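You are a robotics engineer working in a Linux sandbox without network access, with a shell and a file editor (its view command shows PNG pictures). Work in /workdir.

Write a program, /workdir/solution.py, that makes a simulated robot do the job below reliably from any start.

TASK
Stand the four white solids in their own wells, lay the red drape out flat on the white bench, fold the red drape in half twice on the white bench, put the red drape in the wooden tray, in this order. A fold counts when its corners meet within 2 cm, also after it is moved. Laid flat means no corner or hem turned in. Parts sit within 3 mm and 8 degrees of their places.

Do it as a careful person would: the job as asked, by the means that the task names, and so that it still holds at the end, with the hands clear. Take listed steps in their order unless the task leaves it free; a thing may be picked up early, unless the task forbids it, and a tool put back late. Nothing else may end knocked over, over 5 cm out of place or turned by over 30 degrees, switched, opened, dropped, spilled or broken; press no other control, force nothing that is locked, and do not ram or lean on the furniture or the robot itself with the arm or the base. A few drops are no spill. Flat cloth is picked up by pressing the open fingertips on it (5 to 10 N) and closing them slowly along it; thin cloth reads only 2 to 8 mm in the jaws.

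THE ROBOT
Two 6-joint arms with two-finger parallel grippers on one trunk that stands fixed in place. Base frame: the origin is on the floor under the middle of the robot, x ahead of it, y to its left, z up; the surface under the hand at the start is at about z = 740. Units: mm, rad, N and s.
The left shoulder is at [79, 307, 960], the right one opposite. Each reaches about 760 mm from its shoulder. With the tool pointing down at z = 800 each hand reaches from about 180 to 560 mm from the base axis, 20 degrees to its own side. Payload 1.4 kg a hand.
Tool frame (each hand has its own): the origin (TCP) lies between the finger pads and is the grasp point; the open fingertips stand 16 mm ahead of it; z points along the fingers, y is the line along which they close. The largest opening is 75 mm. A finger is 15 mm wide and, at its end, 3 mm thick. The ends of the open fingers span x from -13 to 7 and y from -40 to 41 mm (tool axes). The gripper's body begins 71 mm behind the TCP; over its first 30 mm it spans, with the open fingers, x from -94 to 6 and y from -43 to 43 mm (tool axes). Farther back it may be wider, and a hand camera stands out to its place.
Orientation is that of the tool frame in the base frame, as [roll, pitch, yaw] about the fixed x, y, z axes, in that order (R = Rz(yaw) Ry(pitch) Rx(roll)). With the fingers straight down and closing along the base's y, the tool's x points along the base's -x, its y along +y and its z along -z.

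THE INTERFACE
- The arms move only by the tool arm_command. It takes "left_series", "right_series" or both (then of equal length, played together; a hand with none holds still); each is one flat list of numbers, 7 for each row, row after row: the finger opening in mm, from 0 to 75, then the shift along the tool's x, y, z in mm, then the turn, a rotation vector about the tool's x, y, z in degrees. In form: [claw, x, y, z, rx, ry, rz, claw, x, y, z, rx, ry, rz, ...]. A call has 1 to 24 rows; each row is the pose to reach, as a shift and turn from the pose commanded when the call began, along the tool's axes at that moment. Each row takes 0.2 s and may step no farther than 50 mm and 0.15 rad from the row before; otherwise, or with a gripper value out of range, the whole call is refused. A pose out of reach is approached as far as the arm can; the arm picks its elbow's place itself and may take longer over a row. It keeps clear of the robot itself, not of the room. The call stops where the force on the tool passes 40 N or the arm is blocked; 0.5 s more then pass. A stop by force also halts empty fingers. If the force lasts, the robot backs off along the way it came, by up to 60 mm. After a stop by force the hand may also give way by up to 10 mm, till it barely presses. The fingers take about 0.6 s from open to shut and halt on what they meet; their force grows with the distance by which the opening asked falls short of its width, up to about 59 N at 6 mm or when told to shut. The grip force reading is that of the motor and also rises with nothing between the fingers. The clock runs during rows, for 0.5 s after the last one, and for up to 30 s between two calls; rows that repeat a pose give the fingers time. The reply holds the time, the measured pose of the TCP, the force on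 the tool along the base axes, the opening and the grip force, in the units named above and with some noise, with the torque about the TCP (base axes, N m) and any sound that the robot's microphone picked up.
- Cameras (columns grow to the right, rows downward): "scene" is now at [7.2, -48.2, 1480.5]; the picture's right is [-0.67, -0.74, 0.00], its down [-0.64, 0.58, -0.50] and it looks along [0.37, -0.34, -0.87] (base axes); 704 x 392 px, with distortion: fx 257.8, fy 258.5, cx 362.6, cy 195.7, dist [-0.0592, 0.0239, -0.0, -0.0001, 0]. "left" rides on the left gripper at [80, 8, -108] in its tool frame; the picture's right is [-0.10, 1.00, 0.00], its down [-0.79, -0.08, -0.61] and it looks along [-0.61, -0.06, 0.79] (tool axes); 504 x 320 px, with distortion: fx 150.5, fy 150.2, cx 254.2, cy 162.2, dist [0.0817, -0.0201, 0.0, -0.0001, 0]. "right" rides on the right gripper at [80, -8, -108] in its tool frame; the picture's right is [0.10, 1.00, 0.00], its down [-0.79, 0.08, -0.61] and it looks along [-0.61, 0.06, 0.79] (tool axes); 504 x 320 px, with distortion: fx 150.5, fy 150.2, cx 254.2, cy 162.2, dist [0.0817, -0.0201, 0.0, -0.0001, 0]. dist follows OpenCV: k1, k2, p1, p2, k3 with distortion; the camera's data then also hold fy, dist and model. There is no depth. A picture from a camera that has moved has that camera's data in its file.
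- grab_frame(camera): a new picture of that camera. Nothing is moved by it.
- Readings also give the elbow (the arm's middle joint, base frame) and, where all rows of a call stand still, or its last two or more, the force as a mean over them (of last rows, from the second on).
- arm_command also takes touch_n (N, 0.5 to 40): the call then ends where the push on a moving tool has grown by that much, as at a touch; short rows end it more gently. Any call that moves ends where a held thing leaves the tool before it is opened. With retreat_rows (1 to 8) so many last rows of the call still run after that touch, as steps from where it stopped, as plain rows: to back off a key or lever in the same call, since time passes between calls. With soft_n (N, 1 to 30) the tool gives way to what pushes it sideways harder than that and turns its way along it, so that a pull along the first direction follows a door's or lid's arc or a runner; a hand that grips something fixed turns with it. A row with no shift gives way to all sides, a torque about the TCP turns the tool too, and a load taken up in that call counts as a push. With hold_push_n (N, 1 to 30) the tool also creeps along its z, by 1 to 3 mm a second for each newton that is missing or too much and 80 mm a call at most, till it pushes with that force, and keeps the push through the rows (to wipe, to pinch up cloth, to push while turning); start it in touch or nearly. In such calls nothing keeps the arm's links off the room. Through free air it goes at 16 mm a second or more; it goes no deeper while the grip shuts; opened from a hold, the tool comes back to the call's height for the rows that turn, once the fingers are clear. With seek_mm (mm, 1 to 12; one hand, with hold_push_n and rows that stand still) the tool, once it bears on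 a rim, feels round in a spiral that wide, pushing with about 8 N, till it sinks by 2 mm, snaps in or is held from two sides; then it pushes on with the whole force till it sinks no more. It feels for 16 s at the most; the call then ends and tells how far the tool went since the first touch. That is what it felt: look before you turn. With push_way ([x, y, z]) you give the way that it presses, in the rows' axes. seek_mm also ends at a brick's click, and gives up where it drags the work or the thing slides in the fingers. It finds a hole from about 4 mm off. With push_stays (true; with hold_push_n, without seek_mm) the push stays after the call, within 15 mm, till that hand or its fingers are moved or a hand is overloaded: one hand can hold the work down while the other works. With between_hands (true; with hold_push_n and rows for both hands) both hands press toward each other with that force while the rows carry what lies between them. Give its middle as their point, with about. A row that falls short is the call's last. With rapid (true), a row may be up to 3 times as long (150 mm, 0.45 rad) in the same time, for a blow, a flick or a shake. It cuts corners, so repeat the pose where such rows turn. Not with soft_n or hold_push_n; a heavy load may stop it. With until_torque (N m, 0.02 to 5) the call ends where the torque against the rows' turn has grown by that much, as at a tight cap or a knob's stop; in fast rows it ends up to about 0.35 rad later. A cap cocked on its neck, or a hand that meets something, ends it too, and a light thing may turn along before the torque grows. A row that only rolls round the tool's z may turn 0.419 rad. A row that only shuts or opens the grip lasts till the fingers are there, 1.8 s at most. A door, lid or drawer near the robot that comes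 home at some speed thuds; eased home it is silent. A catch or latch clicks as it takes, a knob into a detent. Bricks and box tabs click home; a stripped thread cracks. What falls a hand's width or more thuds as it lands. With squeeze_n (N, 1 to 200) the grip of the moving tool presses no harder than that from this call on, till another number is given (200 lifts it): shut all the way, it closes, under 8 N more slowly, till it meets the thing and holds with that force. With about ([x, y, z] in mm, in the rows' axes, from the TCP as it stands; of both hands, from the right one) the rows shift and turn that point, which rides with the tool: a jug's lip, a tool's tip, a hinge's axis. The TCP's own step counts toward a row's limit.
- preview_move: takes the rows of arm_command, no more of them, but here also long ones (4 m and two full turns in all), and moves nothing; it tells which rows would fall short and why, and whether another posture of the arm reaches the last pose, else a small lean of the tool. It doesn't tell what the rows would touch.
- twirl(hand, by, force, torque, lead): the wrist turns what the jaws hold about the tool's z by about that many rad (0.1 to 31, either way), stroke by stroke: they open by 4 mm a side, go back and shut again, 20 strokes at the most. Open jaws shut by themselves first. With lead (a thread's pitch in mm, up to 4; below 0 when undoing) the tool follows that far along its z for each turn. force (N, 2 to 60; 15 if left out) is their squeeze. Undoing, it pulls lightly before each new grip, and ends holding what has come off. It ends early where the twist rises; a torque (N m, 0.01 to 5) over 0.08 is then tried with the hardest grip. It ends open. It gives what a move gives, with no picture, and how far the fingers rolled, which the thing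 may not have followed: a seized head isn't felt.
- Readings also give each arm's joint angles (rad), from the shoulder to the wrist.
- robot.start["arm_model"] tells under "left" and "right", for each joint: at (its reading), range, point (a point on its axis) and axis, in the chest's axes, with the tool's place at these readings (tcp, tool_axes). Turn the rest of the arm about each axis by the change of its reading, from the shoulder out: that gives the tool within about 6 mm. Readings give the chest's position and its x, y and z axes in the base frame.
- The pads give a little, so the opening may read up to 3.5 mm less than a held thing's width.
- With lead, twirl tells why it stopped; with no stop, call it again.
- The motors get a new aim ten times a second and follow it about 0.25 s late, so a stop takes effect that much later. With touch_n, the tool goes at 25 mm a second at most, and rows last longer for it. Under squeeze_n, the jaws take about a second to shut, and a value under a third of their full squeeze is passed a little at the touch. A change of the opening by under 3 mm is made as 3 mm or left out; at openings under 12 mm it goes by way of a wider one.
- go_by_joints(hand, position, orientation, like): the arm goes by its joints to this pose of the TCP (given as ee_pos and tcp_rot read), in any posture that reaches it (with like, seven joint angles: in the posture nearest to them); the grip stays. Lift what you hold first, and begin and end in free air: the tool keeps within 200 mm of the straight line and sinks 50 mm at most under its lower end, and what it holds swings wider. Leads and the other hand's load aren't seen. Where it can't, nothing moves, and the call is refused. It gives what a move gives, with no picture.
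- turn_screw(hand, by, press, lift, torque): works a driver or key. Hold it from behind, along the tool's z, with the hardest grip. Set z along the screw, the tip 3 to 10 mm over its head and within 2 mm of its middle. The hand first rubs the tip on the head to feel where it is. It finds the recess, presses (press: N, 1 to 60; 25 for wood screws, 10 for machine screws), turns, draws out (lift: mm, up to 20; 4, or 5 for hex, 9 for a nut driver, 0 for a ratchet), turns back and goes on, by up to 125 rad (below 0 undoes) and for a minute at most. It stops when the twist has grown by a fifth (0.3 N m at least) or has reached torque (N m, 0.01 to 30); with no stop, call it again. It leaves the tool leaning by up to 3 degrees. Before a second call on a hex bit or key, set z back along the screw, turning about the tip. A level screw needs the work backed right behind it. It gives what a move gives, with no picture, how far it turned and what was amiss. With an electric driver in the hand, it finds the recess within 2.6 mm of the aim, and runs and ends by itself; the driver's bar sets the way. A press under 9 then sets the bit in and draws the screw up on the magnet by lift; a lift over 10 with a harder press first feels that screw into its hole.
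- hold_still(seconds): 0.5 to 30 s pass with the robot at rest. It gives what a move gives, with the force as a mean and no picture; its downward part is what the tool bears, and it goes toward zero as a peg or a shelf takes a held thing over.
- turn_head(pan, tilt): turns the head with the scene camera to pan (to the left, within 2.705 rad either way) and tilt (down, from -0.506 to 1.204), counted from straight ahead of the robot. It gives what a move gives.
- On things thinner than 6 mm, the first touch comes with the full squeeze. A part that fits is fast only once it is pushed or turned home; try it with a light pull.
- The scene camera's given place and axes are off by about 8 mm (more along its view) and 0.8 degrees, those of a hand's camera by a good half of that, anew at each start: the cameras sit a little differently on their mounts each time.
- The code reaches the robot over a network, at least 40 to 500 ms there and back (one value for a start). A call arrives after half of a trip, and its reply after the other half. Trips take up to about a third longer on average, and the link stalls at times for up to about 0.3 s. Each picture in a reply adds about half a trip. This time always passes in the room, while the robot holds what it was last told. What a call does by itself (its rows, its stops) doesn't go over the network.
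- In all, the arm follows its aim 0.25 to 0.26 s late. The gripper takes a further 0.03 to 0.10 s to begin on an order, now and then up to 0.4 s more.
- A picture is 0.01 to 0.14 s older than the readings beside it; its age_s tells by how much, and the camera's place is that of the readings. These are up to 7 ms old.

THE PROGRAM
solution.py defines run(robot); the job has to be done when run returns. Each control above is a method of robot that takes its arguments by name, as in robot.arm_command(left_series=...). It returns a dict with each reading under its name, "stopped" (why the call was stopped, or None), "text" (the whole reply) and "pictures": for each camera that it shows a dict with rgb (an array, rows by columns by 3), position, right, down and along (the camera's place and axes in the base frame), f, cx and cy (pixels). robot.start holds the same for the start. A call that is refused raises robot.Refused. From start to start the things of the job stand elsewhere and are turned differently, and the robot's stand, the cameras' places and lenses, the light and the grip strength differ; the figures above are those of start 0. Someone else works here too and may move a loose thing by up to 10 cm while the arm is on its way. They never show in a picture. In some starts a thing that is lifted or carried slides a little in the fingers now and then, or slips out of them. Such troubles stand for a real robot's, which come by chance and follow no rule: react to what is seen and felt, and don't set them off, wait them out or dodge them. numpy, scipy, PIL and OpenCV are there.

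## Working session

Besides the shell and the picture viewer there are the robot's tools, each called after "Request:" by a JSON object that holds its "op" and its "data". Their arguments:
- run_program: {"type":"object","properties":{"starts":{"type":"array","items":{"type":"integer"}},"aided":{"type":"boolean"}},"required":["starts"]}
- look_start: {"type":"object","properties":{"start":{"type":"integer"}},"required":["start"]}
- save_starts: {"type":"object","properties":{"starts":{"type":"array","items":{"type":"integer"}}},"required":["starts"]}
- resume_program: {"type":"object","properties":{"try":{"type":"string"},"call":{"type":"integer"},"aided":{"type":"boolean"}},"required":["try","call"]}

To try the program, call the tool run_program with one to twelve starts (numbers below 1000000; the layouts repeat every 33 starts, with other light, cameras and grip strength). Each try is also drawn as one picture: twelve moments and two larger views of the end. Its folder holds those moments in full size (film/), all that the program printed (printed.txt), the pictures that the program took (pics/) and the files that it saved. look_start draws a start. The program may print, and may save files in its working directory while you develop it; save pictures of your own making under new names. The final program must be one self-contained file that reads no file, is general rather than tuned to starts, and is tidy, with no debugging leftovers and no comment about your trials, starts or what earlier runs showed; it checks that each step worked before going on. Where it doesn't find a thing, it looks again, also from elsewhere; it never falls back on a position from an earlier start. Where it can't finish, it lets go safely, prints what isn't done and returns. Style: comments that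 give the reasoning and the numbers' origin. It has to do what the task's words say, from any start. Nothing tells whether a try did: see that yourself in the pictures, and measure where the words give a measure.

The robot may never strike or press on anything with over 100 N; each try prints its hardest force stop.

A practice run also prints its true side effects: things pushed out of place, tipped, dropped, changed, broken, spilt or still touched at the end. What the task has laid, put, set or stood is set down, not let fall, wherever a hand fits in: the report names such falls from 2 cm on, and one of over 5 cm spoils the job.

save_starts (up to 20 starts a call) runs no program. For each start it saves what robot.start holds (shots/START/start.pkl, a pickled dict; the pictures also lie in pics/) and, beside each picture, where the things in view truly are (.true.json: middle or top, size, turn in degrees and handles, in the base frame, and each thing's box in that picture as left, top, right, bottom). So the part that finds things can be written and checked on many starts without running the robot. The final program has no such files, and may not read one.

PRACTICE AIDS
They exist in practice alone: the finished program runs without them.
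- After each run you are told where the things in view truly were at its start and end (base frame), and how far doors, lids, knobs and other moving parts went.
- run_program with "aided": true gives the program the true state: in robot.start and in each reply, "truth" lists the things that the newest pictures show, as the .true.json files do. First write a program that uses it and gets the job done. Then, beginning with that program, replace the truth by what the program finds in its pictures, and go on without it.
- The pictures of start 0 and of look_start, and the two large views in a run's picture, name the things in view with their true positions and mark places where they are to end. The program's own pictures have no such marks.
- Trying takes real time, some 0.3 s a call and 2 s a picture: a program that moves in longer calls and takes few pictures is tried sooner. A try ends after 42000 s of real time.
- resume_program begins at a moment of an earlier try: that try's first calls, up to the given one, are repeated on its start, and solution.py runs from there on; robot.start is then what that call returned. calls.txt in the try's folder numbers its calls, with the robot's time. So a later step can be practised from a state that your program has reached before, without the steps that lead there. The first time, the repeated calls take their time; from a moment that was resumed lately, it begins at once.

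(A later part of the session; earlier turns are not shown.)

```bash
cd /workdir && cat src/75_hands.py && cat src/88_stow.py && cat src/90_job.py
```

```text
# -------------------------------------------------------- handling the drape

FINGERTIP = np.array([0.0, 0.0, TIP])
TIP_HALF = 7.0  # half the length of a fingertip's end
PRESS = 7.0  # N
DRAW = 30.0  # how far a hem that has been set down is drawn on
EMPTY = 0.6  # shut fingers read 0 mm, with one layer between them 1.4 mm or more


class Pinch:
    """Where the two fingertips come down: the inner one on the cloth, where it stays, and the
    outer one on the bench beside it, from where it shoves the edge against the other."""

    span = 58.0
    tipped = 0.033  # rad; the outer finger stands 2 mm lower, so that no edge gets under it
    drift = 0.5     # the share of the span by which the hand moves as it shuts

    def __init__(self, inner, way, merit=0.0):
        self.inner, self.way, self.merit = at_height(inner, BENCH_Z), way, merit
        self.p, self.outer = self.inner - self.span / 2 * way, self.inner - self.span * way
        self.yaw = heading(way) + np.pi / 2


class Pleat(Pinch):
    """A pinch with both fingertips on the cloth.

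    The cloth keeps the crease of a pinch, so that an edge stays turned in after it.
    A pleat, though, can be drawn flat again by the fingers that made it.
    """

    span, tipped = 64.0, 0.0
    margin = 16.0  # from the hems to the outer fingertip, which may land 8 mm off
    depth = span + margin


class DrawnPleat(Pleat):
    """The fingers open wider than they began, to draw the pleat taut."""

    span = 74.0


class ShortPleat(Pleat):
    """For a corner of which little lies bare."""

    span, depth = 52.0, 66.0


class MiddlePleat(Pleat):
    """A pleat that both fingers gather alike, so that its ridge forms midway."""

    span, drift = 50.0, 0.0


class Dab(Pinch):
    """Shut fingertips that only press on the cloth."""

    span, tipped = 0.0, 0.0


class Spread(Dab):
    """Open fingertips that only press on the cloth."""

    span = 74.0


class Pat(Dab):
    """Fingertips that press on a corner side by side."""

    span = 22.0


def hem_pleats(left, right):
    """Pleats at both ends of a hem, as seen from outside the cloth."""
    along = unit(right - left)
    inward = np.cross(UP, along)
    return [Pleat(end + Pleat.margin * way + Pleat.depth * inward, inward) for end, way in ((left, along), (right, -along))]


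def middle_pleats(left, right, margins=(Pleat.margin, Pleat.margin)):
    """Pleats at both ends of a line along which the drape is to be lifted."""
    along = unit(right - left)
    away = np.cross(UP, along)
    return [MiddlePleat(end + margin * way + MiddlePleat.span / 2 * away, away)
            for end, way, margin in zip((left, right), (along, -along), margins)]


SKEWS = np.radians(np.arange(-45, 46, 15))
BITE = 30.0


def tip_pinches(point, hems, across):
    """Ways to pinch a tip of the cloth; it hangs best from fingers that close across the lifted edge."""
    middle = unit(hems[0] + hems[1])
    # From here on the cloth is wide enough for a fingertip that is a few millimetres off.
    base = point + min(14 / norm(np.cross(middle, hems[0])), 30) * middle
    return [Pinch(base + BITE * way, way, 0.2 * way @ across) for way in (rz(skew) @ middle for skew in SKEWS)]


def corner_pleats(point, hems, across):
    """Ways to pleat a true corner, so far from its tip that the cloth's weight opens the crease again."""
    lifted, side = sorted(hems, key=lambda hem: hem @ across)
    outer = point + Pleat.margin * lifted + (ShortPleat.depth - ShortPleat.span) * side
    return [ShortPleat(outer + ShortPleat.span * way, way, way @ side - 0.6)
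            for way in (unit(side + share * lifted) for share in (0.0, 0.25, 0.55, 1.0))]


class Grip:
    """A way for an arm to stand on a pinch."""

    def __init__(self, arm, pinch, yaw, lean):
        self.arm, self.pinch, self.yaw, self.lean = arm, pinch, yaw, lean
        self.R = turn_matrix(pinch.tipped * np.cross(pinch.way, UP)) @ tool_turn(yaw, lean)
        self.facing = np.sign(self.R[:, 1] @ pinch.way)  # which of the fingers is the inner one
        self.merit = pinch.merit - 0.3 * lean ** 2
        self.q = arm.joints(*self.pose())

    def pose(self, height=0.0, shut=False):
        """The tool's pose with the lowest corners of its fingertips so high over the bench."""
        lowest = FINGERTIP - [TIP_HALF * np.clip(8 * self.R[2, 0], -1, 1), 0, 0]
        middle = self.pinch.p + shut * self.pinch.drift * self.pinch.span * self.pinch.way - self.R @ FINGERTIP
        return at_height(middle, BENCH_Z + height - self.R[2] @ lowest), self.R


def resampled(points, count):
    """So many points at even steps along a broken line, its first point left out."""
    return spread_over(points, count, np.cumsum(np.append(0, norm(np.diff(points, axis=0)) + 1e-6)))


def give_way(wishes, tilts, obstacles=()):
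    """Tilt hands about their fingertips ({arm: (place, turn)}) no more than reach, obstacles and each other demand.

    The search begins at tilts, a rotation vector for each hand. Gives the new
    tilts, the joint angles by hand, and by how much the worst margin falls short.
    """
    def poses(x):
        turns = [turn_matrix(tilt) @ R for tilt, (_, R) in zip(x.reshape(-1, 3), wishes.values())]
        return {arm: (tip - R @ FINGERTIP, R) for R, (arm, (tip, _)) in zip(turns, wishes.items())}

    def joints(x):
        return {arm.hand: arm.joints(*pose) for arm, pose in poses(x).items()}

    def lacks(x):
        margins = [arm.leeways(*pose) - 0.1 for arm, pose in poses(x).items()]
        for p, R in poses(x).values():
            balls = OPEN_HAND[BEHIND_FINGERS]
            margins += [[(thing.gap(p + balls[:, :3] @ R.T) - balls[:, 3] - 12).min() / 100] for thing in obstacles]
        if len(wishes) == 2:
            margins.append([(arms_gap(**joints(x)) - ARMS_APART) / 150])
        return np.maximum(-np.concatenate(margins), 0)

    def residuals(x):
        # A twist about the vertical wrinkles the cloth more than a tilt does.
        return np.concatenate([x * np.tile([1, 1, 1.5], len(wishes)), 0.7 * (x - tilts), 15 * lacks(x)])

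    if tilts.any() or lacks(tilts).any():
        tilts = least_squares(lambda x: residuals(x - 1), tilts + 1, diff_step=2e-3, ftol=1e-2, xtol=1e-3,
                              x_scale=0.1, max_nfev=25).x.round(3) - 1
    return tilts, joints(tilts), lacks(tilts).max()


def openings(grips):
    return {grip.arm: grip.pinch.span for grip in grips}


def fingertips(pose):
    return pose[0] + pose[1] @ FINGERTIP


class Hands:
    """Pinching, carrying and releasing cloth."""

    def __init__(self, cell):
        self.cell = cell
        self.held = {}     # the grip of each arm that holds cloth
        self.bearing = {}  # the turn that is wished for its hand
        self.tilt = {}     # and how that has given way
        self.landed = {}   # where its inner finger truly came down

    def obstacles(self, tray):
        """What the hands must keep clear of; of the tray, only its walls."""
        walls = [TRAY_WALL.at(tray.place(136 * level(side)), tray.R @ rz(side)) for side in np.arange(4) * np.pi / 2]
        return walls + [thing for thing in self.cell.obstacles(but=SHEET) if thing is not self.cell.tray]

    def grips(self, arm, pinches, tray=None):
        """The grips of an arm on any of the pinches that are within its reach, the best first."""
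        grips, obstacles, balls = [], self.obstacles(tray or self.cell.tray), hand_balls(pinches[0].span)
        balls = balls[balls[:, 2] < 0]  # the fingertips are meant to touch the bench
        pinches = [pinch for pinch in pinches if min(
            thing.gap(np.linspace(pinch.outer, pinch.inner, 4) + 6 * UP).min() for thing in obstacles) > 15]
        for pinch, flip in itertools.product(pinches, (0, np.pi)):
            azimuth = heading(pinch.p - arm.shoulder)
            for lean in LEANS:
                grip = Grip(arm, pinch, azimuth + wrap(pinch.yaw + flip - azimuth), lean)
                ease = self.cell.ease(arm, *grip.pose(), balls, obstacles)
                grip.merit += min(ease, 0.45) - 0.03 * abs(grip.yaw - azimuth)
                grips += [grip] * bool(ease > 0.05)
        return sorted(grips, key=lambda grip: -grip.merit)

    def pair(self, for_left, for_right, suits=bool):
        """The best grips of both hands, on their choices of pinches, that keep the arms apart, or None."""
        lefts = list(filter(suits, self.grips(self.cell.left, for_left)))
        pairs = itertools.product(lefts, lefts and filter(suits, self.grips(self.cell.right, for_right)))
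        for pair in sorted(pairs, key=lambda pair: -pair[0].merit - pair[1].merit)[:8000]:
            if (arms_gap(pair[0].q, pair[1].q) > ARMS_APART
                    and arms_gap(*(grip.arm.joints(*grip.pose(LIFT)) for grip in pair)) > ARMS_APART):
                return pair
        return None

    def hem_pair(self, ends, goals):
        """Grips on the ends of a hem with which it can be set down again at goals, or None."""
        landings = {(arm, grip.facing) for arm, pleat in zip(self.cell.arms, hem_pleats(*goals))
                    for grip in self.grips(arm, [pleat])}
        return self.pair(*zip(hem_pleats(*ends)), lambda grip: (grip.arm, grip.facing) in landings)

    def hover(self, grips):
        self.cell.travel_all({grip.arm: grip.pose(LIFT) for grip in grips}, claw=openings(grips), rest=0)
        self.cell.play({grip.arm: grip.arm.line(*grip.pose(40), 20) for grip in grips})

    def approach(self, grips, outline):
        """Bring the hands over their pinches, and see that the drape still lies as in outline."""
        cell = self.cell
        self.hover(grips)
        shares = [outline.agreement(cell.look(grip.arm), grip.pinch.p) for grip in grips]
        for grip, share in zip(grips, shares): print("   agreement %.2f" % share, grip.arm.hand, grip.pinch.inner[:2], np.degrees([grip.yaw, grip.lean]).round(), "%.2f" % grip.merit, type(grip.pinch).__name__)  # dev
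        if min(shares) < 0.75:
            # Glare can hide the cloth's colour from a hand's camera, so the head has the last word.
            view = cell.glance()
            if min(outline.agreement(view, grip.pinch.p) for grip in grips) < 0.88:
                raise Moved("the drape no longer lies where it was seen")
            self.hover(grips)

    def press(self, grips, force):
        """Set the fingertips down and press them on."""
        cell, arms = self.cell, [grip.arm for grip in grips]
        cell.play({grip.arm: grip.arm.line(*grip.pose(30), 20, rows=3) for grip in grips}, claw=openings(grips))
        cell.settle(arms, tries=2)
        cell.play({grip.arm: grip.arm.line(*grip.pose(8), 6) for grip in grips}, rest=0)
        if any(arm.pose[0][2] > arm.goal[0][2] + 13 for arm in arms):
            raise Moved("a finger has landed on something")
        if grips[0].pinch.drift == 0: print("   hover", *[arm.pose[0] - arm.goal[0] for arm in arms])  # dev
        cell.play({grip.arm: grip.arm.line(*grip.pose(), rows=4) for grip in grips}, push=-force * UP)
        for grip in grips:
            self.bearing[grip.arm], self.tilt[grip.arm] = grip.R, np.zeros(3)

    def press_exactly(self, grips, force):
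        """Press, and step again till the fingertips stand right along the line on which they close."""
        self.press(grips, force)
        aims = {grip: grip.pose()[0] for grip in grips}
        for _ in range(4):
            misses = {grip: (grip.pinch.p - fingertips(grip.arm.pose)) @ grip.pinch.way for grip in grips}
            print("   misses", np.array(list(misses.values())))  # dev
            off = [grip for grip in grips if abs(misses[grip]) > 3.5]
            if not off:
                return
            for grip in off:
                aims[grip] += 0.6 * misses[grip] * grip.pinch.way
            self.cell.play({grip.arm: grip.arm.line(grip.arm.goal[0] + 14 * UP, rows=2) for grip in off}, rest=0)
            self.cell.play({grip.arm: grip.arm.line(aims[grip] + 8 * UP, rows=2) for grip in off}, rest=0)
            self.cell.play({grip.arm: grip.arm.line(aims[grip], rows=4) for grip in off}, push=-force * UP)

    def pinch(self, grips, rows=10):
        """Press the open fingertips down, close them slowly and lift them a little."""
        cell, arms = self.cell, [grip.arm for grip in grips]
        self.press(grips, PRESS)
        for arm in arms: print("   pressed", arm.hand, arm.pose[0] - arm.goal[0], arm.force)  # dev
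        for grip in grips:
            self.held[grip.arm] = grip
            self.landed[grip.arm] = at_height(fingertips(grip.arm.pose) + grip.pinch.inner - grip.pinch.p, BENCH_Z)
        cell.play({grip.arm: grip.arm.line(*grip.pose(shut=True), rows=rows) for grip in grips},
                  push=-PRESS * UP, claw=0.0)
        for arm in arms: print("   shut", arm.hand, arm.pose[0] - arm.goal[0], arm.force)  # dev
        cell.play({grip.arm: grip.arm.line(*grip.pose(15, shut=True), 7) for grip in grips})
        print("   widths", [arm.width for arm in arms], "call", SPY[0].calls)  # dev

    def take(self, grips, outline):
        self.approach(grips, outline)
        self.pinch(grips)
        if any(grip.arm.width < EMPTY for grip in grips):
            raise Moved("the fingers got no cloth")

    def carry(self, ways, turn=np.eye(3), step=25.0, **options):
        """Take the fingertips along broken lines ({arm: points}) while the hands turn by a matrix, or by one each.

        Cloth doesn't mind a twist, so the hands give way as far as the arms need it.
        """
        lines = [[fingertips(arm.goal), *points] for arm, points in ways.items()]
        vectors = {arm: turn_vector(turn[arm] if isinstance(turn, dict) else turn) for arm in ways}
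        count = int(max(*150 * norm(list(vectors.values())),
                        *(norm(np.diff(line, axis=0)).sum() for line in lines)) / step) + 1
        tilts, rows = np.concatenate([self.tilt[arm] for arm in ways]), []
        worst = 0  # dev
        for t, *places in zip(np.arange(1, count + 1) / count, *(resampled(line, count) for line in lines)):
            near = [thing for thing in self.cell.obstacles(but=SHEET) if thing.gap(np.array(places)).min() < 180]
            tilts, joints, lack = give_way({arm: (p, turn_matrix(t * vectors[arm]) @ self.bearing[arm])
                                            for arm, p in zip(ways, places)}, tilts, near)
            worst = max(worst, lack)  # dev
            if lack > 0.2:
                print("   lack %.2f" % lack, places, np.degrees(tilts).round())  # dev
                raise Failed("the hands cannot carry the drape that way")
            rows.append(joints)
        if worst > 0.02 or abs(tilts).max() > 0.5: print("   lack %.2f" % worst, np.degrees(tilts).round())  # dev
        for arm, tilt in zip(ways, tilts.reshape(-1, 3)):
            self.tilt[arm], self.bearing[arm] = tilt, turn_matrix(vectors[arm]) @ self.bearing[arm]
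        self.cell.play({arm: [row[arm.hand] for row in rows] for arm in ways}, **options)
< truncated lines 305-350 >
...* abs(skew)) for p in places for skew in SKEWS]

        def kind(grip):
            return grip.pinch.yaw, grip.facing, grip.lean

        holds = combs(start - np.outer((180, 220, 260), way))
        for arm, other in itertools.permutations(sorted(cell.arms, key=lambda arm: norm(end - arm.shoulder))):
            kinds, choices = set(map(kind, self.grips(arm, combs([end])))), {arm: combs([start]), other: holds}
            grips = holds and kinds and self.pair(choices[cell.left], choices[cell.right],
                                                  lambda grip: grip.arm is other or kind(grip) in kinds)
            if grips:
                self.approach(grips, outline)
                self.press(grips, 1.5)
                cell.stay([other], 2, push=-9 * UP, rest=1)
                self.carry({arm: [fingertips(arm.goal) + end - start]}, step=10, push=-1.5 * UP)
                print("   stroked", *[(a.pose[0] - a.goal[0], a.force) for a in (arm, other)])  # dev
                self.carry({arm: [fingertips(arm.goal) + 25 * UP]}, rest=0)
                self.raise_both(LIFT, rest=0)
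                return True
        return False

    def abreast(self, frame, span, *stations):
        """Ways for both hands, span apart, through stations (x, z) of a frame."""
        return {arm: [frame.place(np.array([x, side * span / 2, z])) for x, z in stations]
                for arm, side in zip(self.cell.arms, (1, -1))}

    def set_down(self, ends, station):
        """Lay the ends of a pleated hem at these places, coming through a station (so far short, so high).

        The hands land backward, which splays the hem out ahead of them. Then the
        fingertips are pressed down and opened as they go on, which draws the pleats out.
        """
        cell, along = self.cell, unit(ends[0] - ends[1])

        def short(grip, by, height):
            p, R = grip.pose(height, shut=True)
            return p + by * grip.pinch.way, R

        pleats = []
        for arm, pleat in zip(cell.arms, hem_pleats(*ends)):
            taken = self.held[arm].pinch
            off = rz(pleat.yaw - taken.yaw) @ (self.landed[arm] - taken.inner)
            pleats.append([DrawnPleat(pleat.inner + off, pleat.way)])
        grips = self.pair(*pleats, lambda grip: grip.facing == self.held[grip.arm].facing)
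        if not grips:
            raise Failed("the hem cannot be set down there")
        self.carry({grip.arm: [grip.pinch.inner + by * grip.pinch.way + z * UP for by, z in (station, (DRAW - 12, 48))]
                    for grip in grips}, step=20, rest=0)
        cell.play({grip.arm: grip.arm.line(*short(grip, DRAW - 14, 38), 12, rows=2) for grip in grips}, rest=0)
        cell.play({grip.arm: grip.arm.line(*short(grip, DRAW, 8), 8) for grip in grips})
        cell.play({grip.arm: grip.arm.line(*short(grip, DRAW, 0), rows=3) for grip in grips}, push=-5 * UP)
        print("   set", *[g.arm.pose[0] - g.arm.goal[0] for g in grips], np.degrees([g.lean for g in grips]))  # dev
        cell.play({grip.arm: grip.arm.line(grip.pose()[0] + side * 3 * along, rows=12)
                   for grip, side in zip(grips, (1, -1))}, push=-4 * UP, claw=DrawnPleat.span)
        print("   opened", *[g.arm.pose[0] - g.arm.goal[0] for g in grips])  # dev
        cell.play({grip.arm: grip.arm.line(grip.arm.goal[0] + LIFT * UP, step=15) for grip in grips}, rest=0)
        self.held = {}

    def release(self, toward, opening=50.0, comb=()):
        """Open toward one side only, so that the finger that bears on the cloth doesn't drag it, and rise.

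        The pinched hem stands up between the fingers and would topple back. To comb it flat,
        the fingertips first pass points that are given from where they are, with heights over the bench.
        """
        opened, ways, middle = {}, {}, np.mean([arm.goal[0] for arm in self.held], 0)
        for arm in self.held:
            p, R = arm.goal
            out = opening / 2 * R[:, 1] * np.sign(R[:, 1] @ (toward + 0.5 * unit(p - middle)))
            opened[arm] = [fingertips(arm.goal) + out + 2 * max(0.0, -out[2]) * UP]
            foot = at_height(opened[arm][0], BENCH_Z + abs(out[2]) + TIP_HALF * abs(R[2, 0]))
            ways[arm] = opened[arm] + [foot + point for point in comb]
        self.carry(opened, step=6, claw=opening)
        self.carry({arm: way + [way[-1] + LIFT * UP] for arm, way in ways.items()}, step=10 if len(comb) else 20)
        self.held = {}

    def give_up(self, site):
        """After a mishap: lower what is still held onto the site, and get the hands clear."""
        cell = self.cell
        self.held = {arm: grip for arm, grip in self.held.items() if arm.claw == 0 and arm.width > EMPTY}
        idle = [arm for arm in cell.arms if arm not in self.held]
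        try:
            if idle:
                cell.let_go(idle, Pinch.span)
                cell.park(idle)
            if self.held:
                tips = {arm: fingertips(arm.goal) for arm in self.held}
                middle = np.mean(list(tips.values()), 0)
                # Cloth that hangs is drawn out over the site; cloth that lies is left there.
                way = [at_height(middle, BENCH_Z + 20)]
                if middle[2] > CLEAR_Z:
                    way = site.place(np.array([[-60, 0, middle[2] - BENCH_Z], [130, 0, 20]]))
                self.carry({arm: tip - middle + np.array(way) for arm, tip in tips.items()}, step=20)
                self.release(site.R[:, 0])
        except Failed as trouble:
            print(f"Letting go where the hands are: {trouble}.")
            for arm in cell.arms:
                arm.claw = Pinch.span
            cell.back_off(cell.arms)
            self.held = {}

    def stretch(self, most):
        """Draw the hands apart till the cloth between them is taut; gives their distance."""
        left, right = arms = self.cell.arms
        while True:
            ends = [fingertips(arm.goal) for arm in arms]
            asked, span = norm(ends[0] - ends[1]), norm(fingertips(left.pose) - fingertips(right.pose))
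            if asked - span > 14 or asked > most:
                print("   stretch %.0f %.0f" % (asked, span))  # dev
                return span
            out = 12 * unit(ends[0] - ends[1])
            self.carry({left: [ends[0] + out], right: [ends[1] - out]})
# --------------------------------------------------------- stowing the drape

EDGE_BITE = 34.0  # from the packet's edge to the inner finger
OVER_RIM = 65.0   # held so high, the drooping ends of the packet's edge clear the tray's 28 mm rim
STOW_TILT = 40.0
PACKET = Prism("drape", 4, HALF, 0.1)  # its x axis points to the last fold


def spine_pinch(middle, out):
    """The pinch for the last fold, which alone wraps all four layers."""
    return Pinch(middle - EDGE_BITE * out, -out)


class Stowing:
    """The last step: the packet is drawn over the tray's rim by its last fold; hung up, it would collapse.

    It only keeps its shape if it is drawn straight, so it is first slid to face the tray.
    """

    def __init__(self, hands, spine):
        self.cell, self.hands, self.spine = hands.cell, hands, spine

    @staticmethod
    def entry(tray, way):
        """The tray's axis that is nearest to a way, and where the fingers end on it."""
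        axis = level(heading(way) + wrap(tray.yaw - heading(way), np.pi / 2))
        return axis, at_height(tray.p + 72 * axis, BENCH_Z)

    def grip(self, pinch, tray):
        """The best grip with which a hand also gets to the far side of the tray, or None."""
        axis, end = self.entry(tray, -pinch.way)
        turn = wrap(heading(axis) - heading(-pinch.way))
        return max((grip for arm in self.cell.arms for grip in self.hands.grips(arm, [pinch], tray) if any(
            arm.leeway(end + 35 * UP, tool_turn(grip.yaw + turn, grip.lean + more)) > 0.06 for more in (0, 0.3, -0.3))),
            key=lambda grip: grip.merit - norm(end - grip.arm.shoulder) / 2000, default=None)

    def berth(self, quad, tray):
        """The best place beside the tray from which to draw the packet in, or None."""
        def cost(packet):
            return (crowding(self.cell, packet, tray) + norm(packet.p - quad.p) / 150
                    + abs(wrap(packet.yaw - heading(quad.out[3]))) / 2 + abs((packet.p - tray.p) @ packet.R[:, 1]) / 40)

        packets = [PACKET.at(at_height(tray.p + R @ [-297, aside, 0], BENCH_Z), R)
                   for R in (rz(tray.yaw + k * np.pi / 2) for k in range(4)) for aside in (0, 25, -25, 50, -50)]
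        for packet in sorted(packets, key=cost):
            way = [packet.at(packet.p + t * (quad.p - packet.p)) for t in (0.3, 0.6)]
            if (crowding(self.cell, packet, tray) < 6 and all(room_round(p, [tray, self.cell.holder]) > 20 for p in way)
                    and self.grip(spine_pinch(packet.place(HALF / 2 * level(0)), packet.R[:, 0]), tray)):
                return packet
        return None

    def line_up(self, quad):
        """Shift the tray, or else the packet, if they aren't yet placed for the pull; tells whether that was done."""
        cell, view = self.cell, quad.outline.view
        goal = nearest_place(cell, cell.tray, 330, lambda tray: (
            sample(view.open, view.project(tray.place(0.9 * tray.corners))).all() and self.berth(quad, tray)))
        if not goal:
            raise Failed("no hand can draw the drape into the tray")
        if norm(goal.p - cell.tray.p) > 12:
            cell.shift(cell.tray, goal)
            return True
        berth = self.berth(quad, goal)
        turn, (ahead, aside, _) = wrap(berth.yaw - heading(quad.out[3])), (quad.p - berth.p) @ berth.R
        print("   berth", berth.p[:2], "turn %.0f ahead %.0f aside %.0f" % (np.degrees(turn), ahead, aside))  # dev
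        if abs(turn) < 0.2 and -100 < ahead < 14 and abs(aside) < 35:
            return False
        plan = self.hands.slide_plan(quad.p, berth.p, turn)
        if not plan:
            raise Failed("no hand can turn the folded drape to the tray")
        self.hands.slide(quad.outline, *plan)
        self.spine = berth.R[:, 0]
        return True

    def pull(self, quad):
        cell, hands = self.cell, self.hands
        grip = self.grip(spine_pinch(quad.middles[3], quad.out[3]), cell.tray)
        if not grip:
            raise Failed("no hand can draw the drape into the tray")
        hands.take([grip], quad.outline)
        cell.refind(cell.tray, cell.look())
        layers(quad.out[3])  # dev
        start, (axis, end) = grip.pinch.inner, self.entry(cell.tray, quad.out[3])
        turn, far = rz(heading(axis) - heading(quad.out[3])), (end - start) @ axis
        if far > 100:
            hands.carry({grip.arm: [start + 25 * axis + OVER_RIM * UP]}, tilted(axis, STOW_TILT) @ turn, step=12, rest=0)
            # The packet trails the hand, so that makes for the tray's axis early.
            hands.carry({grip.arm: [end - by * axis + OVER_RIM * UP for by in (far / 2, 45)]}, step=14, rest=0)
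        layers(axis)  # dev
        hands.carry({grip.arm: [end + 20 * UP]}, step=12)
        cell.settle([grip.arm])
        layers(axis)  # dev
        hands.release(axis, 30, [15 * axis + 18 * UP])
        self.spine = axis

    def run(self):
        cell = self.cell
        for _ in range(8):
            quad = Quad(Outline(cell.glance()), heading(self.spine))
            beyond = abs((quad.outline.points - cell.tray.p) @ cell.tray.R)[:, :2].max(1)
            show(quad.outline.view, [cell.tray], "stow"); drape("stow"); layers(self.spine); print("   beyond %.0f" % beyond.max()); keep(cell, site=(SHEET.p, SHEET.R), yaw=heading(-self.spine))  # dev
            if beyond.max() < 130:
                return
            if beyond.min() < 130 or not self.line_up(quad):
                self.pull(quad)
        raise Failed("the drape would not lie within the tray")
# -------------------------------------------------------------------- the job

STEPS = ["stand the solids in their wells", "lay the drape out flat", "fold the drape twice",
         "put the drape in the tray"]
ATTEMPTS = 3


class Job:
    """The steps in their order, each begun again when it goes wrong."""

    def __init__(self, robot):
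        self.cell = Cell(robot)
        self.hands = Hands(self.cell)
        self.seating, self.spreading = Seating(self.cell), Spreading(self.hands)
        self.done = 0  # how many of the steps

    def persist(self, step):
        """Run a step, and again as long as it fails before it has disturbed the drape."""
        for _ in range(3):
            try:
                return step()
            except Moved as trouble:
                print(f"Looking again: {trouble}.")
                self.hands.give_up(self.spreading.site)
        raise Failed("the drape could not be gripped")

    def drape(self):
        for _ in range(ATTEMPTS):
            self.done = 1
            self.spreading.run()
            try:
                self.done, folding = 2, Folding(self.hands, self.spreading.site)
                self.persist(folding.first)
                stowing = Stowing(self.hands, self.persist(folding.second))
                self.done = 3
                self.persist(stowing.run)
                self.done = 4
                return
            except Failed as trouble:
                print(f"Laying the drape out again: {trouble}.")
                self.hands.give_up(self.spreading.site)
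        raise Failed("the drape did not come out right in any attempt")

    def work(self):
        self.cell.survey()
        self.seating.run()
        print("SEATED call", SPY[0].calls, "real %.0f" % (time.time() - T0)); keep(self.cell)  # dev
        self.drape()

    def free_hands(self):
        """After a step has been given up: let go of what is still held, and stand clear."""
        if any(arm.claw == 0 for arm in self.cell.arms):
            self.hands.give_up(self.spreading.site)
        self.cell.park(self.cell.arms)

    def put_back(self, thing):
        """Slide the tray or the holder back to where it stood."""
        cell, home = self.cell, self.cell.homes.get(thing and thing.name)
        if home:
            cell.glance()
            if norm(thing.p - home.p) > 30 or abs(wrap(thing.yaw - home.yaw)) > 0.3:
                cell.shift(thing, home)
                if thing is cell.holder and self.done:
                    self.seating.finish()

    def run(self):
        cell = self.cell
        for part in (self.work, self.free_hands, lambda: self.put_back(cell.tray),
                     lambda: self.put_back(cell.holder), self.free_hands):
            try:
                part()
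            except (Failed, cell.robot.Refused) as trouble:
                print(f"Giving this up: {trouble}.")
                print(traceback.format_exc())  # dev
        print("Not done: " + "; ".join(STEPS[self.done:]) + "." if self.done < len(STEPS) else "All steps are done.")


def run(robot):
    Job(robot).run()
```

```bash
cd /workdir && sed -n 303,352p src/75_hands.py && cat src/x_dev.py src/x_job.py src/x_drape.py src/x_full.py && cat tools/b.sh tools/t.sh
```

```text
            self.tilt[arm], self.bearing[arm] = tilt, turn_matrix(vectors[arm]) @ self.bearing[arm]
        self.cell.play({arm: [row[arm.hand] for row in rows] for arm in ways}, **options)
        if any(arm.claw == 0 and arm.width < EMPTY for arm in self.held):
            raise Failed("the drape has slipped from the fingers")

    def slide_plan(self, start, end, turn):
        """The best grips at both ends of a slide, during which the hand turns, or None."""
        plans = []
        for arm, way in itertools.product(self.cell.arms, np.arange(4) * np.pi / 4):
            ends = [self.grips(arm, [Spread(p + Spread.span / 2 * level(yaw), level(yaw))])
                    for p, yaw in ((start, way), (end, way + turn))]
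            plans += [(a.merit + b.merit, a, b) for a, b in itertools.product(*ends) if abs(b.yaw - a.yaw - turn) < 1]
        return max(plans, key=first)[1:] if plans else None

    def slide(self, outline, start, end):
        """Press two spread fingertips on the folded drape and take it along the bench from one grip to another."""
        self.approach([start], outline)
        self.press([start], 4)
        count = int(max(norm(end.pinch.p - start.pinch.p) / 12, abs(end.yaw - start.yaw) / 0.08)) + 2
        knots = spread_over([(grip.yaw, grip.lean, *grip.pinch.p) for grip in (start, end)], count)
        rows = [Grip(start.arm, Dab(p, level(yaw + np.pi / 2)), yaw, lean).q for yaw, lean, *p in knots]
        self.cell.play({start.arm: rows}, push=-3 * UP)
        print("   slid", start.arm.pose[0] - start.arm.goal[0], start.arm.force, np.degrees(turn_vector(start.arm.pose[1] @ start.arm.goal[1].T)))  # dev
        self.cell.move(start.arm, start.arm.goal[0] + LIFT * UP, step=12, rest=0)

    def pat(self, corners, out):
        """Press the creases out of corners ({arm: (place, way along the hem)}), working outward to the hem."""
        grips = [grip for arm, (p, along) in corners.items()
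                 for grip in self.grips(arm, [Pat(p - 60 * out + (7 + Pat.span) * along, along)])[:1]]
        if grips:
            self.hover(grips)
            self.cell.play({grip.arm: grip.arm.line(*grip.pose(12), 10) for grip in grips})
            self.cell.settle([grip.arm for grip in grips], tries=2)
            # The arms are so soft that aiming 7 mm into the bench presses with about 4 N.
            steps = [far * out + z * UP for far in (20, 36, 52) for z in (12, 4, -7, -7, 4, 12)] + [52 * out + 40 * UP]
            self.cell.play({grip.arm: [grip.arm.joints(grip.pose()[0] + step, grip.R) for step in steps] for grip in grips})
            for grip in grips: show(self.cell.look(grip.arm), [], "patted")  # dev
            self.cell.play({grip.arm: grip.arm.line(*grip.pose(LIFT)) for grip in grips}, rest=0)

    def raise_both(self, height, rest=2):
        self.carry({arm: [fingertips(arm.goal) + height * UP] for arm in self.cell.arms}, step=16, rest=rest)

    def stroke(self, outline, start, end):
        """Hold the drape down with one hand and stroke over it with the other; tells whether they reach."""
        cell, way = self.cell, unit(end - start)

        def combs(places):
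            return [Dab(p, rz(skew) @ way, -0.1 * abs(skew)) for p in places for skew in SKEWS]

        def kind(grip):
import os, pickle, time, traceback
np.set_printoptions(precision=1, suppress=True, linewidth=170)
T0, LIMIT = time.time(), 3300
_log = open("log.txt", "w")
_texts = open("texts.txt", "w")
def print(*a):
    _log.write(" ".join(map(str, a)).replace(".0,", ",").replace(".0]", "]") + "\n"); _log.flush()
TRUTH, SPY = {}, []
START = int(os.getcwd().split("start")[-1].split("_")[0]) if "start" in os.getcwd() else -1
def show(view, things, tag, points=(), scale=2):
    im = cv2.resize(np.clip(view.colour[..., ::-1] * 215, 0, 255).astype(np.uint8), None, fx=scale, fy=scale, interpolation=cv2.INTER_CUBIC)
    sets = [t.place(t.edges(view.p)[0]) for t in things if t] + [np.reshape(p, (-1, 3)) for p in points]
    for P, col in zip(sets, itertools.cycle([(0, 255, 0), (255, 0, 0), (0, 255, 255), (255, 0, 255), (255, 255, 0)])):
        for u in view.project(P):
            if abs(u).max() < 5000: cv2.circle(im, tuple(int(round(16 * ((x + .5) * scale - .5))) for x in u), 16 if len(P) > 8 else 40, col, -1, cv2.LINE_AA, 4)
    name = "dbg_%03d_%s" % (SPY[0].calls, tag); cv2.imwrite(name + ".jpg", im)
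    v = copy.copy(view); v.evidence = {}; v.colour = v.colour.astype(np.float16); v.grey = None
    pickle.dump(dict(view={k: x for k, x in v.__dict__.items() if k != "camera"}, things=[(t.name, t.p, t.R) for t in things if t], points=points, truth=dict(TRUTH)), open(name + ".pkl", "wb"))
def miss(solid):
    t = next((t for n, t in TRUTH.items() if n.endswith(solid.name) and "centre" in t), None)
    return t and "vs truth %s tilt %.0f/%d" % (solid.p - t["centre"], np.degrees(np.arccos(min(1, solid.R[2, 2]))), t["tilt"])
class Spy:
    """Counts calls and keeps the truth."""
    def __init__(self, robot):
        self._r = robot; self.start = robot.start; self.Refused = robot.Refused; self.calls = 0; self.truth = TRUTH; SPY.append(self); self._see(robot.start)
    def _see(self, r):
        self.truth.update({t["name"]: t for t in r.get("truth") or []})
    def __getattr__(self, name):
        f = getattr(self._r, name)
        def call(**kw):
            if time.time() - T0 > LIMIT: raise TimeoutError("dev limit")
            self.calls += 1; r = f(**kw); self._see(r)
            _texts.write("%d %s %r\n" % (self.calls, name, {k: v for k, v in r.items() if k in ("text", "stopped")})); _texts.flush()
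            return r
        return call
def run(robot):
    try: main(Spy(robot))
    except Exception: print(traceback.format_exc())
    print("real %.0f" % (time.time() - T0))
def drape(tag=""):
    d = TRUTH.get("red drape")
    if d: print("DRAPE", tag, d["own_corners"], "open", d["lies_open"], "top", d["top_z"], "call", SPY[0].calls, "real %.0f" % (time.time() - T0))
def keep(cell, **more):
    g = cell.first_glance, cell.robot, cell.reply; cell.first_glance = cell.robot = cell.reply = None
    def plain(o):
        if isinstance(o, (Arm, Camera, Prism)): return {k: v for k, v in o.__dict__.items() if k != "arm"}
    pickle.dump(dict(arms=[plain(a) for a in cell.arms], cams=[plain(c) for c in cell.cameras.values()], things={k: plain(getattr(cell, k)) for k in ("holder", "tray", "board", "bench")},
                     solids={k: (s.p, s.R) for k, s in cell.solids.items()}, seated=cell.seated, homes={k: (s.p, s.R) for k, s in cell.homes.items()}, more=more), open("keep_%03d.pkl" % SPY[0].calls, "wb"))
    cell.first_glance, cell.robot, cell.reply = g
def restore(robot, run, call):
    d = pickle.load(open("/workdir/runs/%s/keep_%03d.pkl" % (run, call), "rb")); robot.calls = call
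    robot.start = dict(pickle.load(open("/workdir/shots/0/start.pkl", "rb")), **{k: v for k, v in robot.start.items() if k != "pictures"})
    c = Cell(robot)
    for o, s in zip(c.arms + list(c.cameras.values()), d["arms"] + d["cams"]): o.__dict__.update(s)
    for k, s in d["things"].items(): o = copy.copy(HOLDER); o.__dict__.update(s); setattr(c, k, o)
    shapes = {s.name: s for s in SOLIDS + [HOLDER, TRAY]}
    c.solids = {k: shapes[k].at(*v) for k, v in d["solids"].items()}; c.homes = {k: shapes[k].at(*v) for k, v in d["homes"].items()}; c.seated = d["seated"]
    return c, d["more"]
def own(): return np.array(TRUTH["red drape"]["own_corners"], float) * [1, 1, 0] + BENCH_Z * UP
def variant():
    v = open("/tmp/variants").read().split("\n"); open("/tmp/variants", "w").write("\n".join(v[1:])); print("VARIANT", v[0]); return eval("dict(%s)" % v[0])
def tips(cell): print("     tips", *[fingertips(a.pose) for a in cell.arms if a.claw == 0], [a.width for a in cell.arms if a.claw == 0])
def is_corner(p): return "red drape" in TRUTH and "".join(str(i) for i, d in enumerate(norm(own() - p)) if d < 25)
def gaps(n, R):
    """Where the corners lie from the lowest one, in axes R (x toward the free hems)."""
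    if "red drape" not in TRUTH: return
    o = np.array(TRUTH["red drape"]["own_corners"], float) @ R
    if n == 1:
        o = o[np.argsort(-o[:, 1])]; pairs = [p[np.argsort(p[:, 2])] for p in (o[:2], o[2:])]
        print("GAPS1", *[(p[1] - p[0]).round() for p in pairs], "worst %.0f" % max(norm(p[1] - p[0]) for p in pairs))
    else:
        o = o[np.argsort(o[:, 2])]; print("GAPS%d" % n, *(o[1:] - o[0]).round(), "worst %.0f xy %.0f" % (cdist(o, o).max(), cdist(o[:, :2], o[:, :2]).max()))
def inframe(cell, f):
    if "red drape" in TRUTH: print("   FRAME corners", *((np.array(TRUTH["red drape"]["own_corners"]) - f.p) @ f.R).round(), "tips", *[((fingertips(a.pose) - f.p) @ f.R).round() for a in cell.arms if a.claw == 0])
def layers(spine):
    if "red drape" in TRUTH:
        o = np.array(TRUTH["red drape"]["own_corners"], float) @ rz(heading(-spine))
        print("GAPS3", *(o - o.mean(0)).round(), "worst %.0f" % cdist(o, o).max())
FRAME = []
def trace(cell, tag, frame=None, look=None):
    """Corners in their own order, in a frame."""
    if frame is not None: FRAME[:] = [frame]
    if "red drape" not in TRUTH: return
    f = FRAME[0]
    if look is not False: show(cell.look(*([look] if look else [])), [], tag)
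    o = (np.array(TRUTH["red drape"]["own_corners"], float) - f.p) @ f.R
    s = lambda v: ",".join("%d" % round(x) for x in v)
    print("T", tag, "x", s(o[:, 0]), "y", s(o[:, 1]), "z", s(o[:, 2]), "top %d" % (TRUTH["red drape"]["top_z"] - 740), *["tip %s w%.1f" % (s((fingertips(a.pose) - f.p) @ f.R), a.width) for a in cell.arms if a.pose[0][2] < 800 or a.claw == 0],
          "WORST %d" % cdist(o, o).max() if cdist(o, o).max() < 100 else "")


def main(robot):
    v = variant(); exec(v.get("x", ""), globals())
    c, more = restore(robot, v["run"], v["call"])
    job = Job.__new__(Job); job.cell = c; job.hands = Hands(c); job.spreading = Spreading(job.hands); job.spreading.site = SHEET.at(*more["site"])
    job.spreading.by_hem = more.get("by_hem", 0)
    if "site" in v: job.spreading.site.p[:2] = v["site"]
    f = Folding(job.hands, job.spreading.site); spine = -level(more.get("yaw", 0))
    if "e" in v["do"]: h = job.hands; L, R = c.arms; exec(open("/tmp/exp.py").read(), {**globals(), **locals()})
    if "s" in v["do"]: job.spreading.run()
    if "1" in v["do"]: job.persist(f.first)
    if "2" in v["do"]: spine = job.persist(f.second)
    if "f" in v["do"]: spine = f.finish(more["yaw"])
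    if "l" in v["do"]:
        for a, (b, t) in zip(c.arms, more["hands"]): job.hands.bearing[a], job.hands.tilt[a], job.hands.held[a] = b, t, None
        f.lay(STRIP.at(*more["goal"]), more["span"], HALF - 22)
    if "t" in v["do"]: job.persist(Stowing(job.hands, spine).run)
    if "b" in v["do"]: job.put_back(c.tray); layers(level(0))


def main(robot):
    globals().update(ATTEMPTS=1, ROUNDS=7)
    exec(dict(l.split(" ", 1) for l in open("/tmp/bystart").read().strip().split("\n")).get(str(START), ""), globals())
    job = Job(robot); job.seating.run = job.seating.finish = lambda: None; job.put_back = lambda thing: None
    try: job.run()
    finally: print("DONE", job.done, "calls", robot.calls)


def main(robot):
    globals().update(ATTEMPTS=1, ROUNDS=14)
    job = Job(robot)
    try: job.run()
    finally: print("DONE", job.done, "calls", robot.calls)
#!/bin/bash
# b.sh [extra files]: concatenates src/NN_*.py and the extras into solution.py
cd /workdir; python3 - "$@" <<'P'
import sys,glob
fs=sorted(glob.glob('src/[0-9]*.py'))+['src/'+a for a in sys.argv[1:]]
s='\n\n\n'.join(open(f).read().strip('\n') for f in fs)+'\n'
if len(sys.argv)==1: s=''.join(l for l in s.splitlines(True) if not l.rstrip().endswith('# dev'))
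compile(s,'solution.py','exec');open('solution.py','w').write(s);print(len(s.splitlines()),'lines')
P
date
#!/bin/bash
# t.sh N... : trace lines of runs
cd /workdir; for n in "$@"; do for d in runs/${n}_*; do echo == $d; grep -E "^T |VARIANT|misses|^real|Error|Failed|again|anew|Giving|^  !" $d/log.txt | sed 's/ tip -\?[0-9]*,-\?[0-9]*,2[2-9][0-9] w0.0//g; s/VARIANT run=//' | cut -c1-170; done; done; date
```

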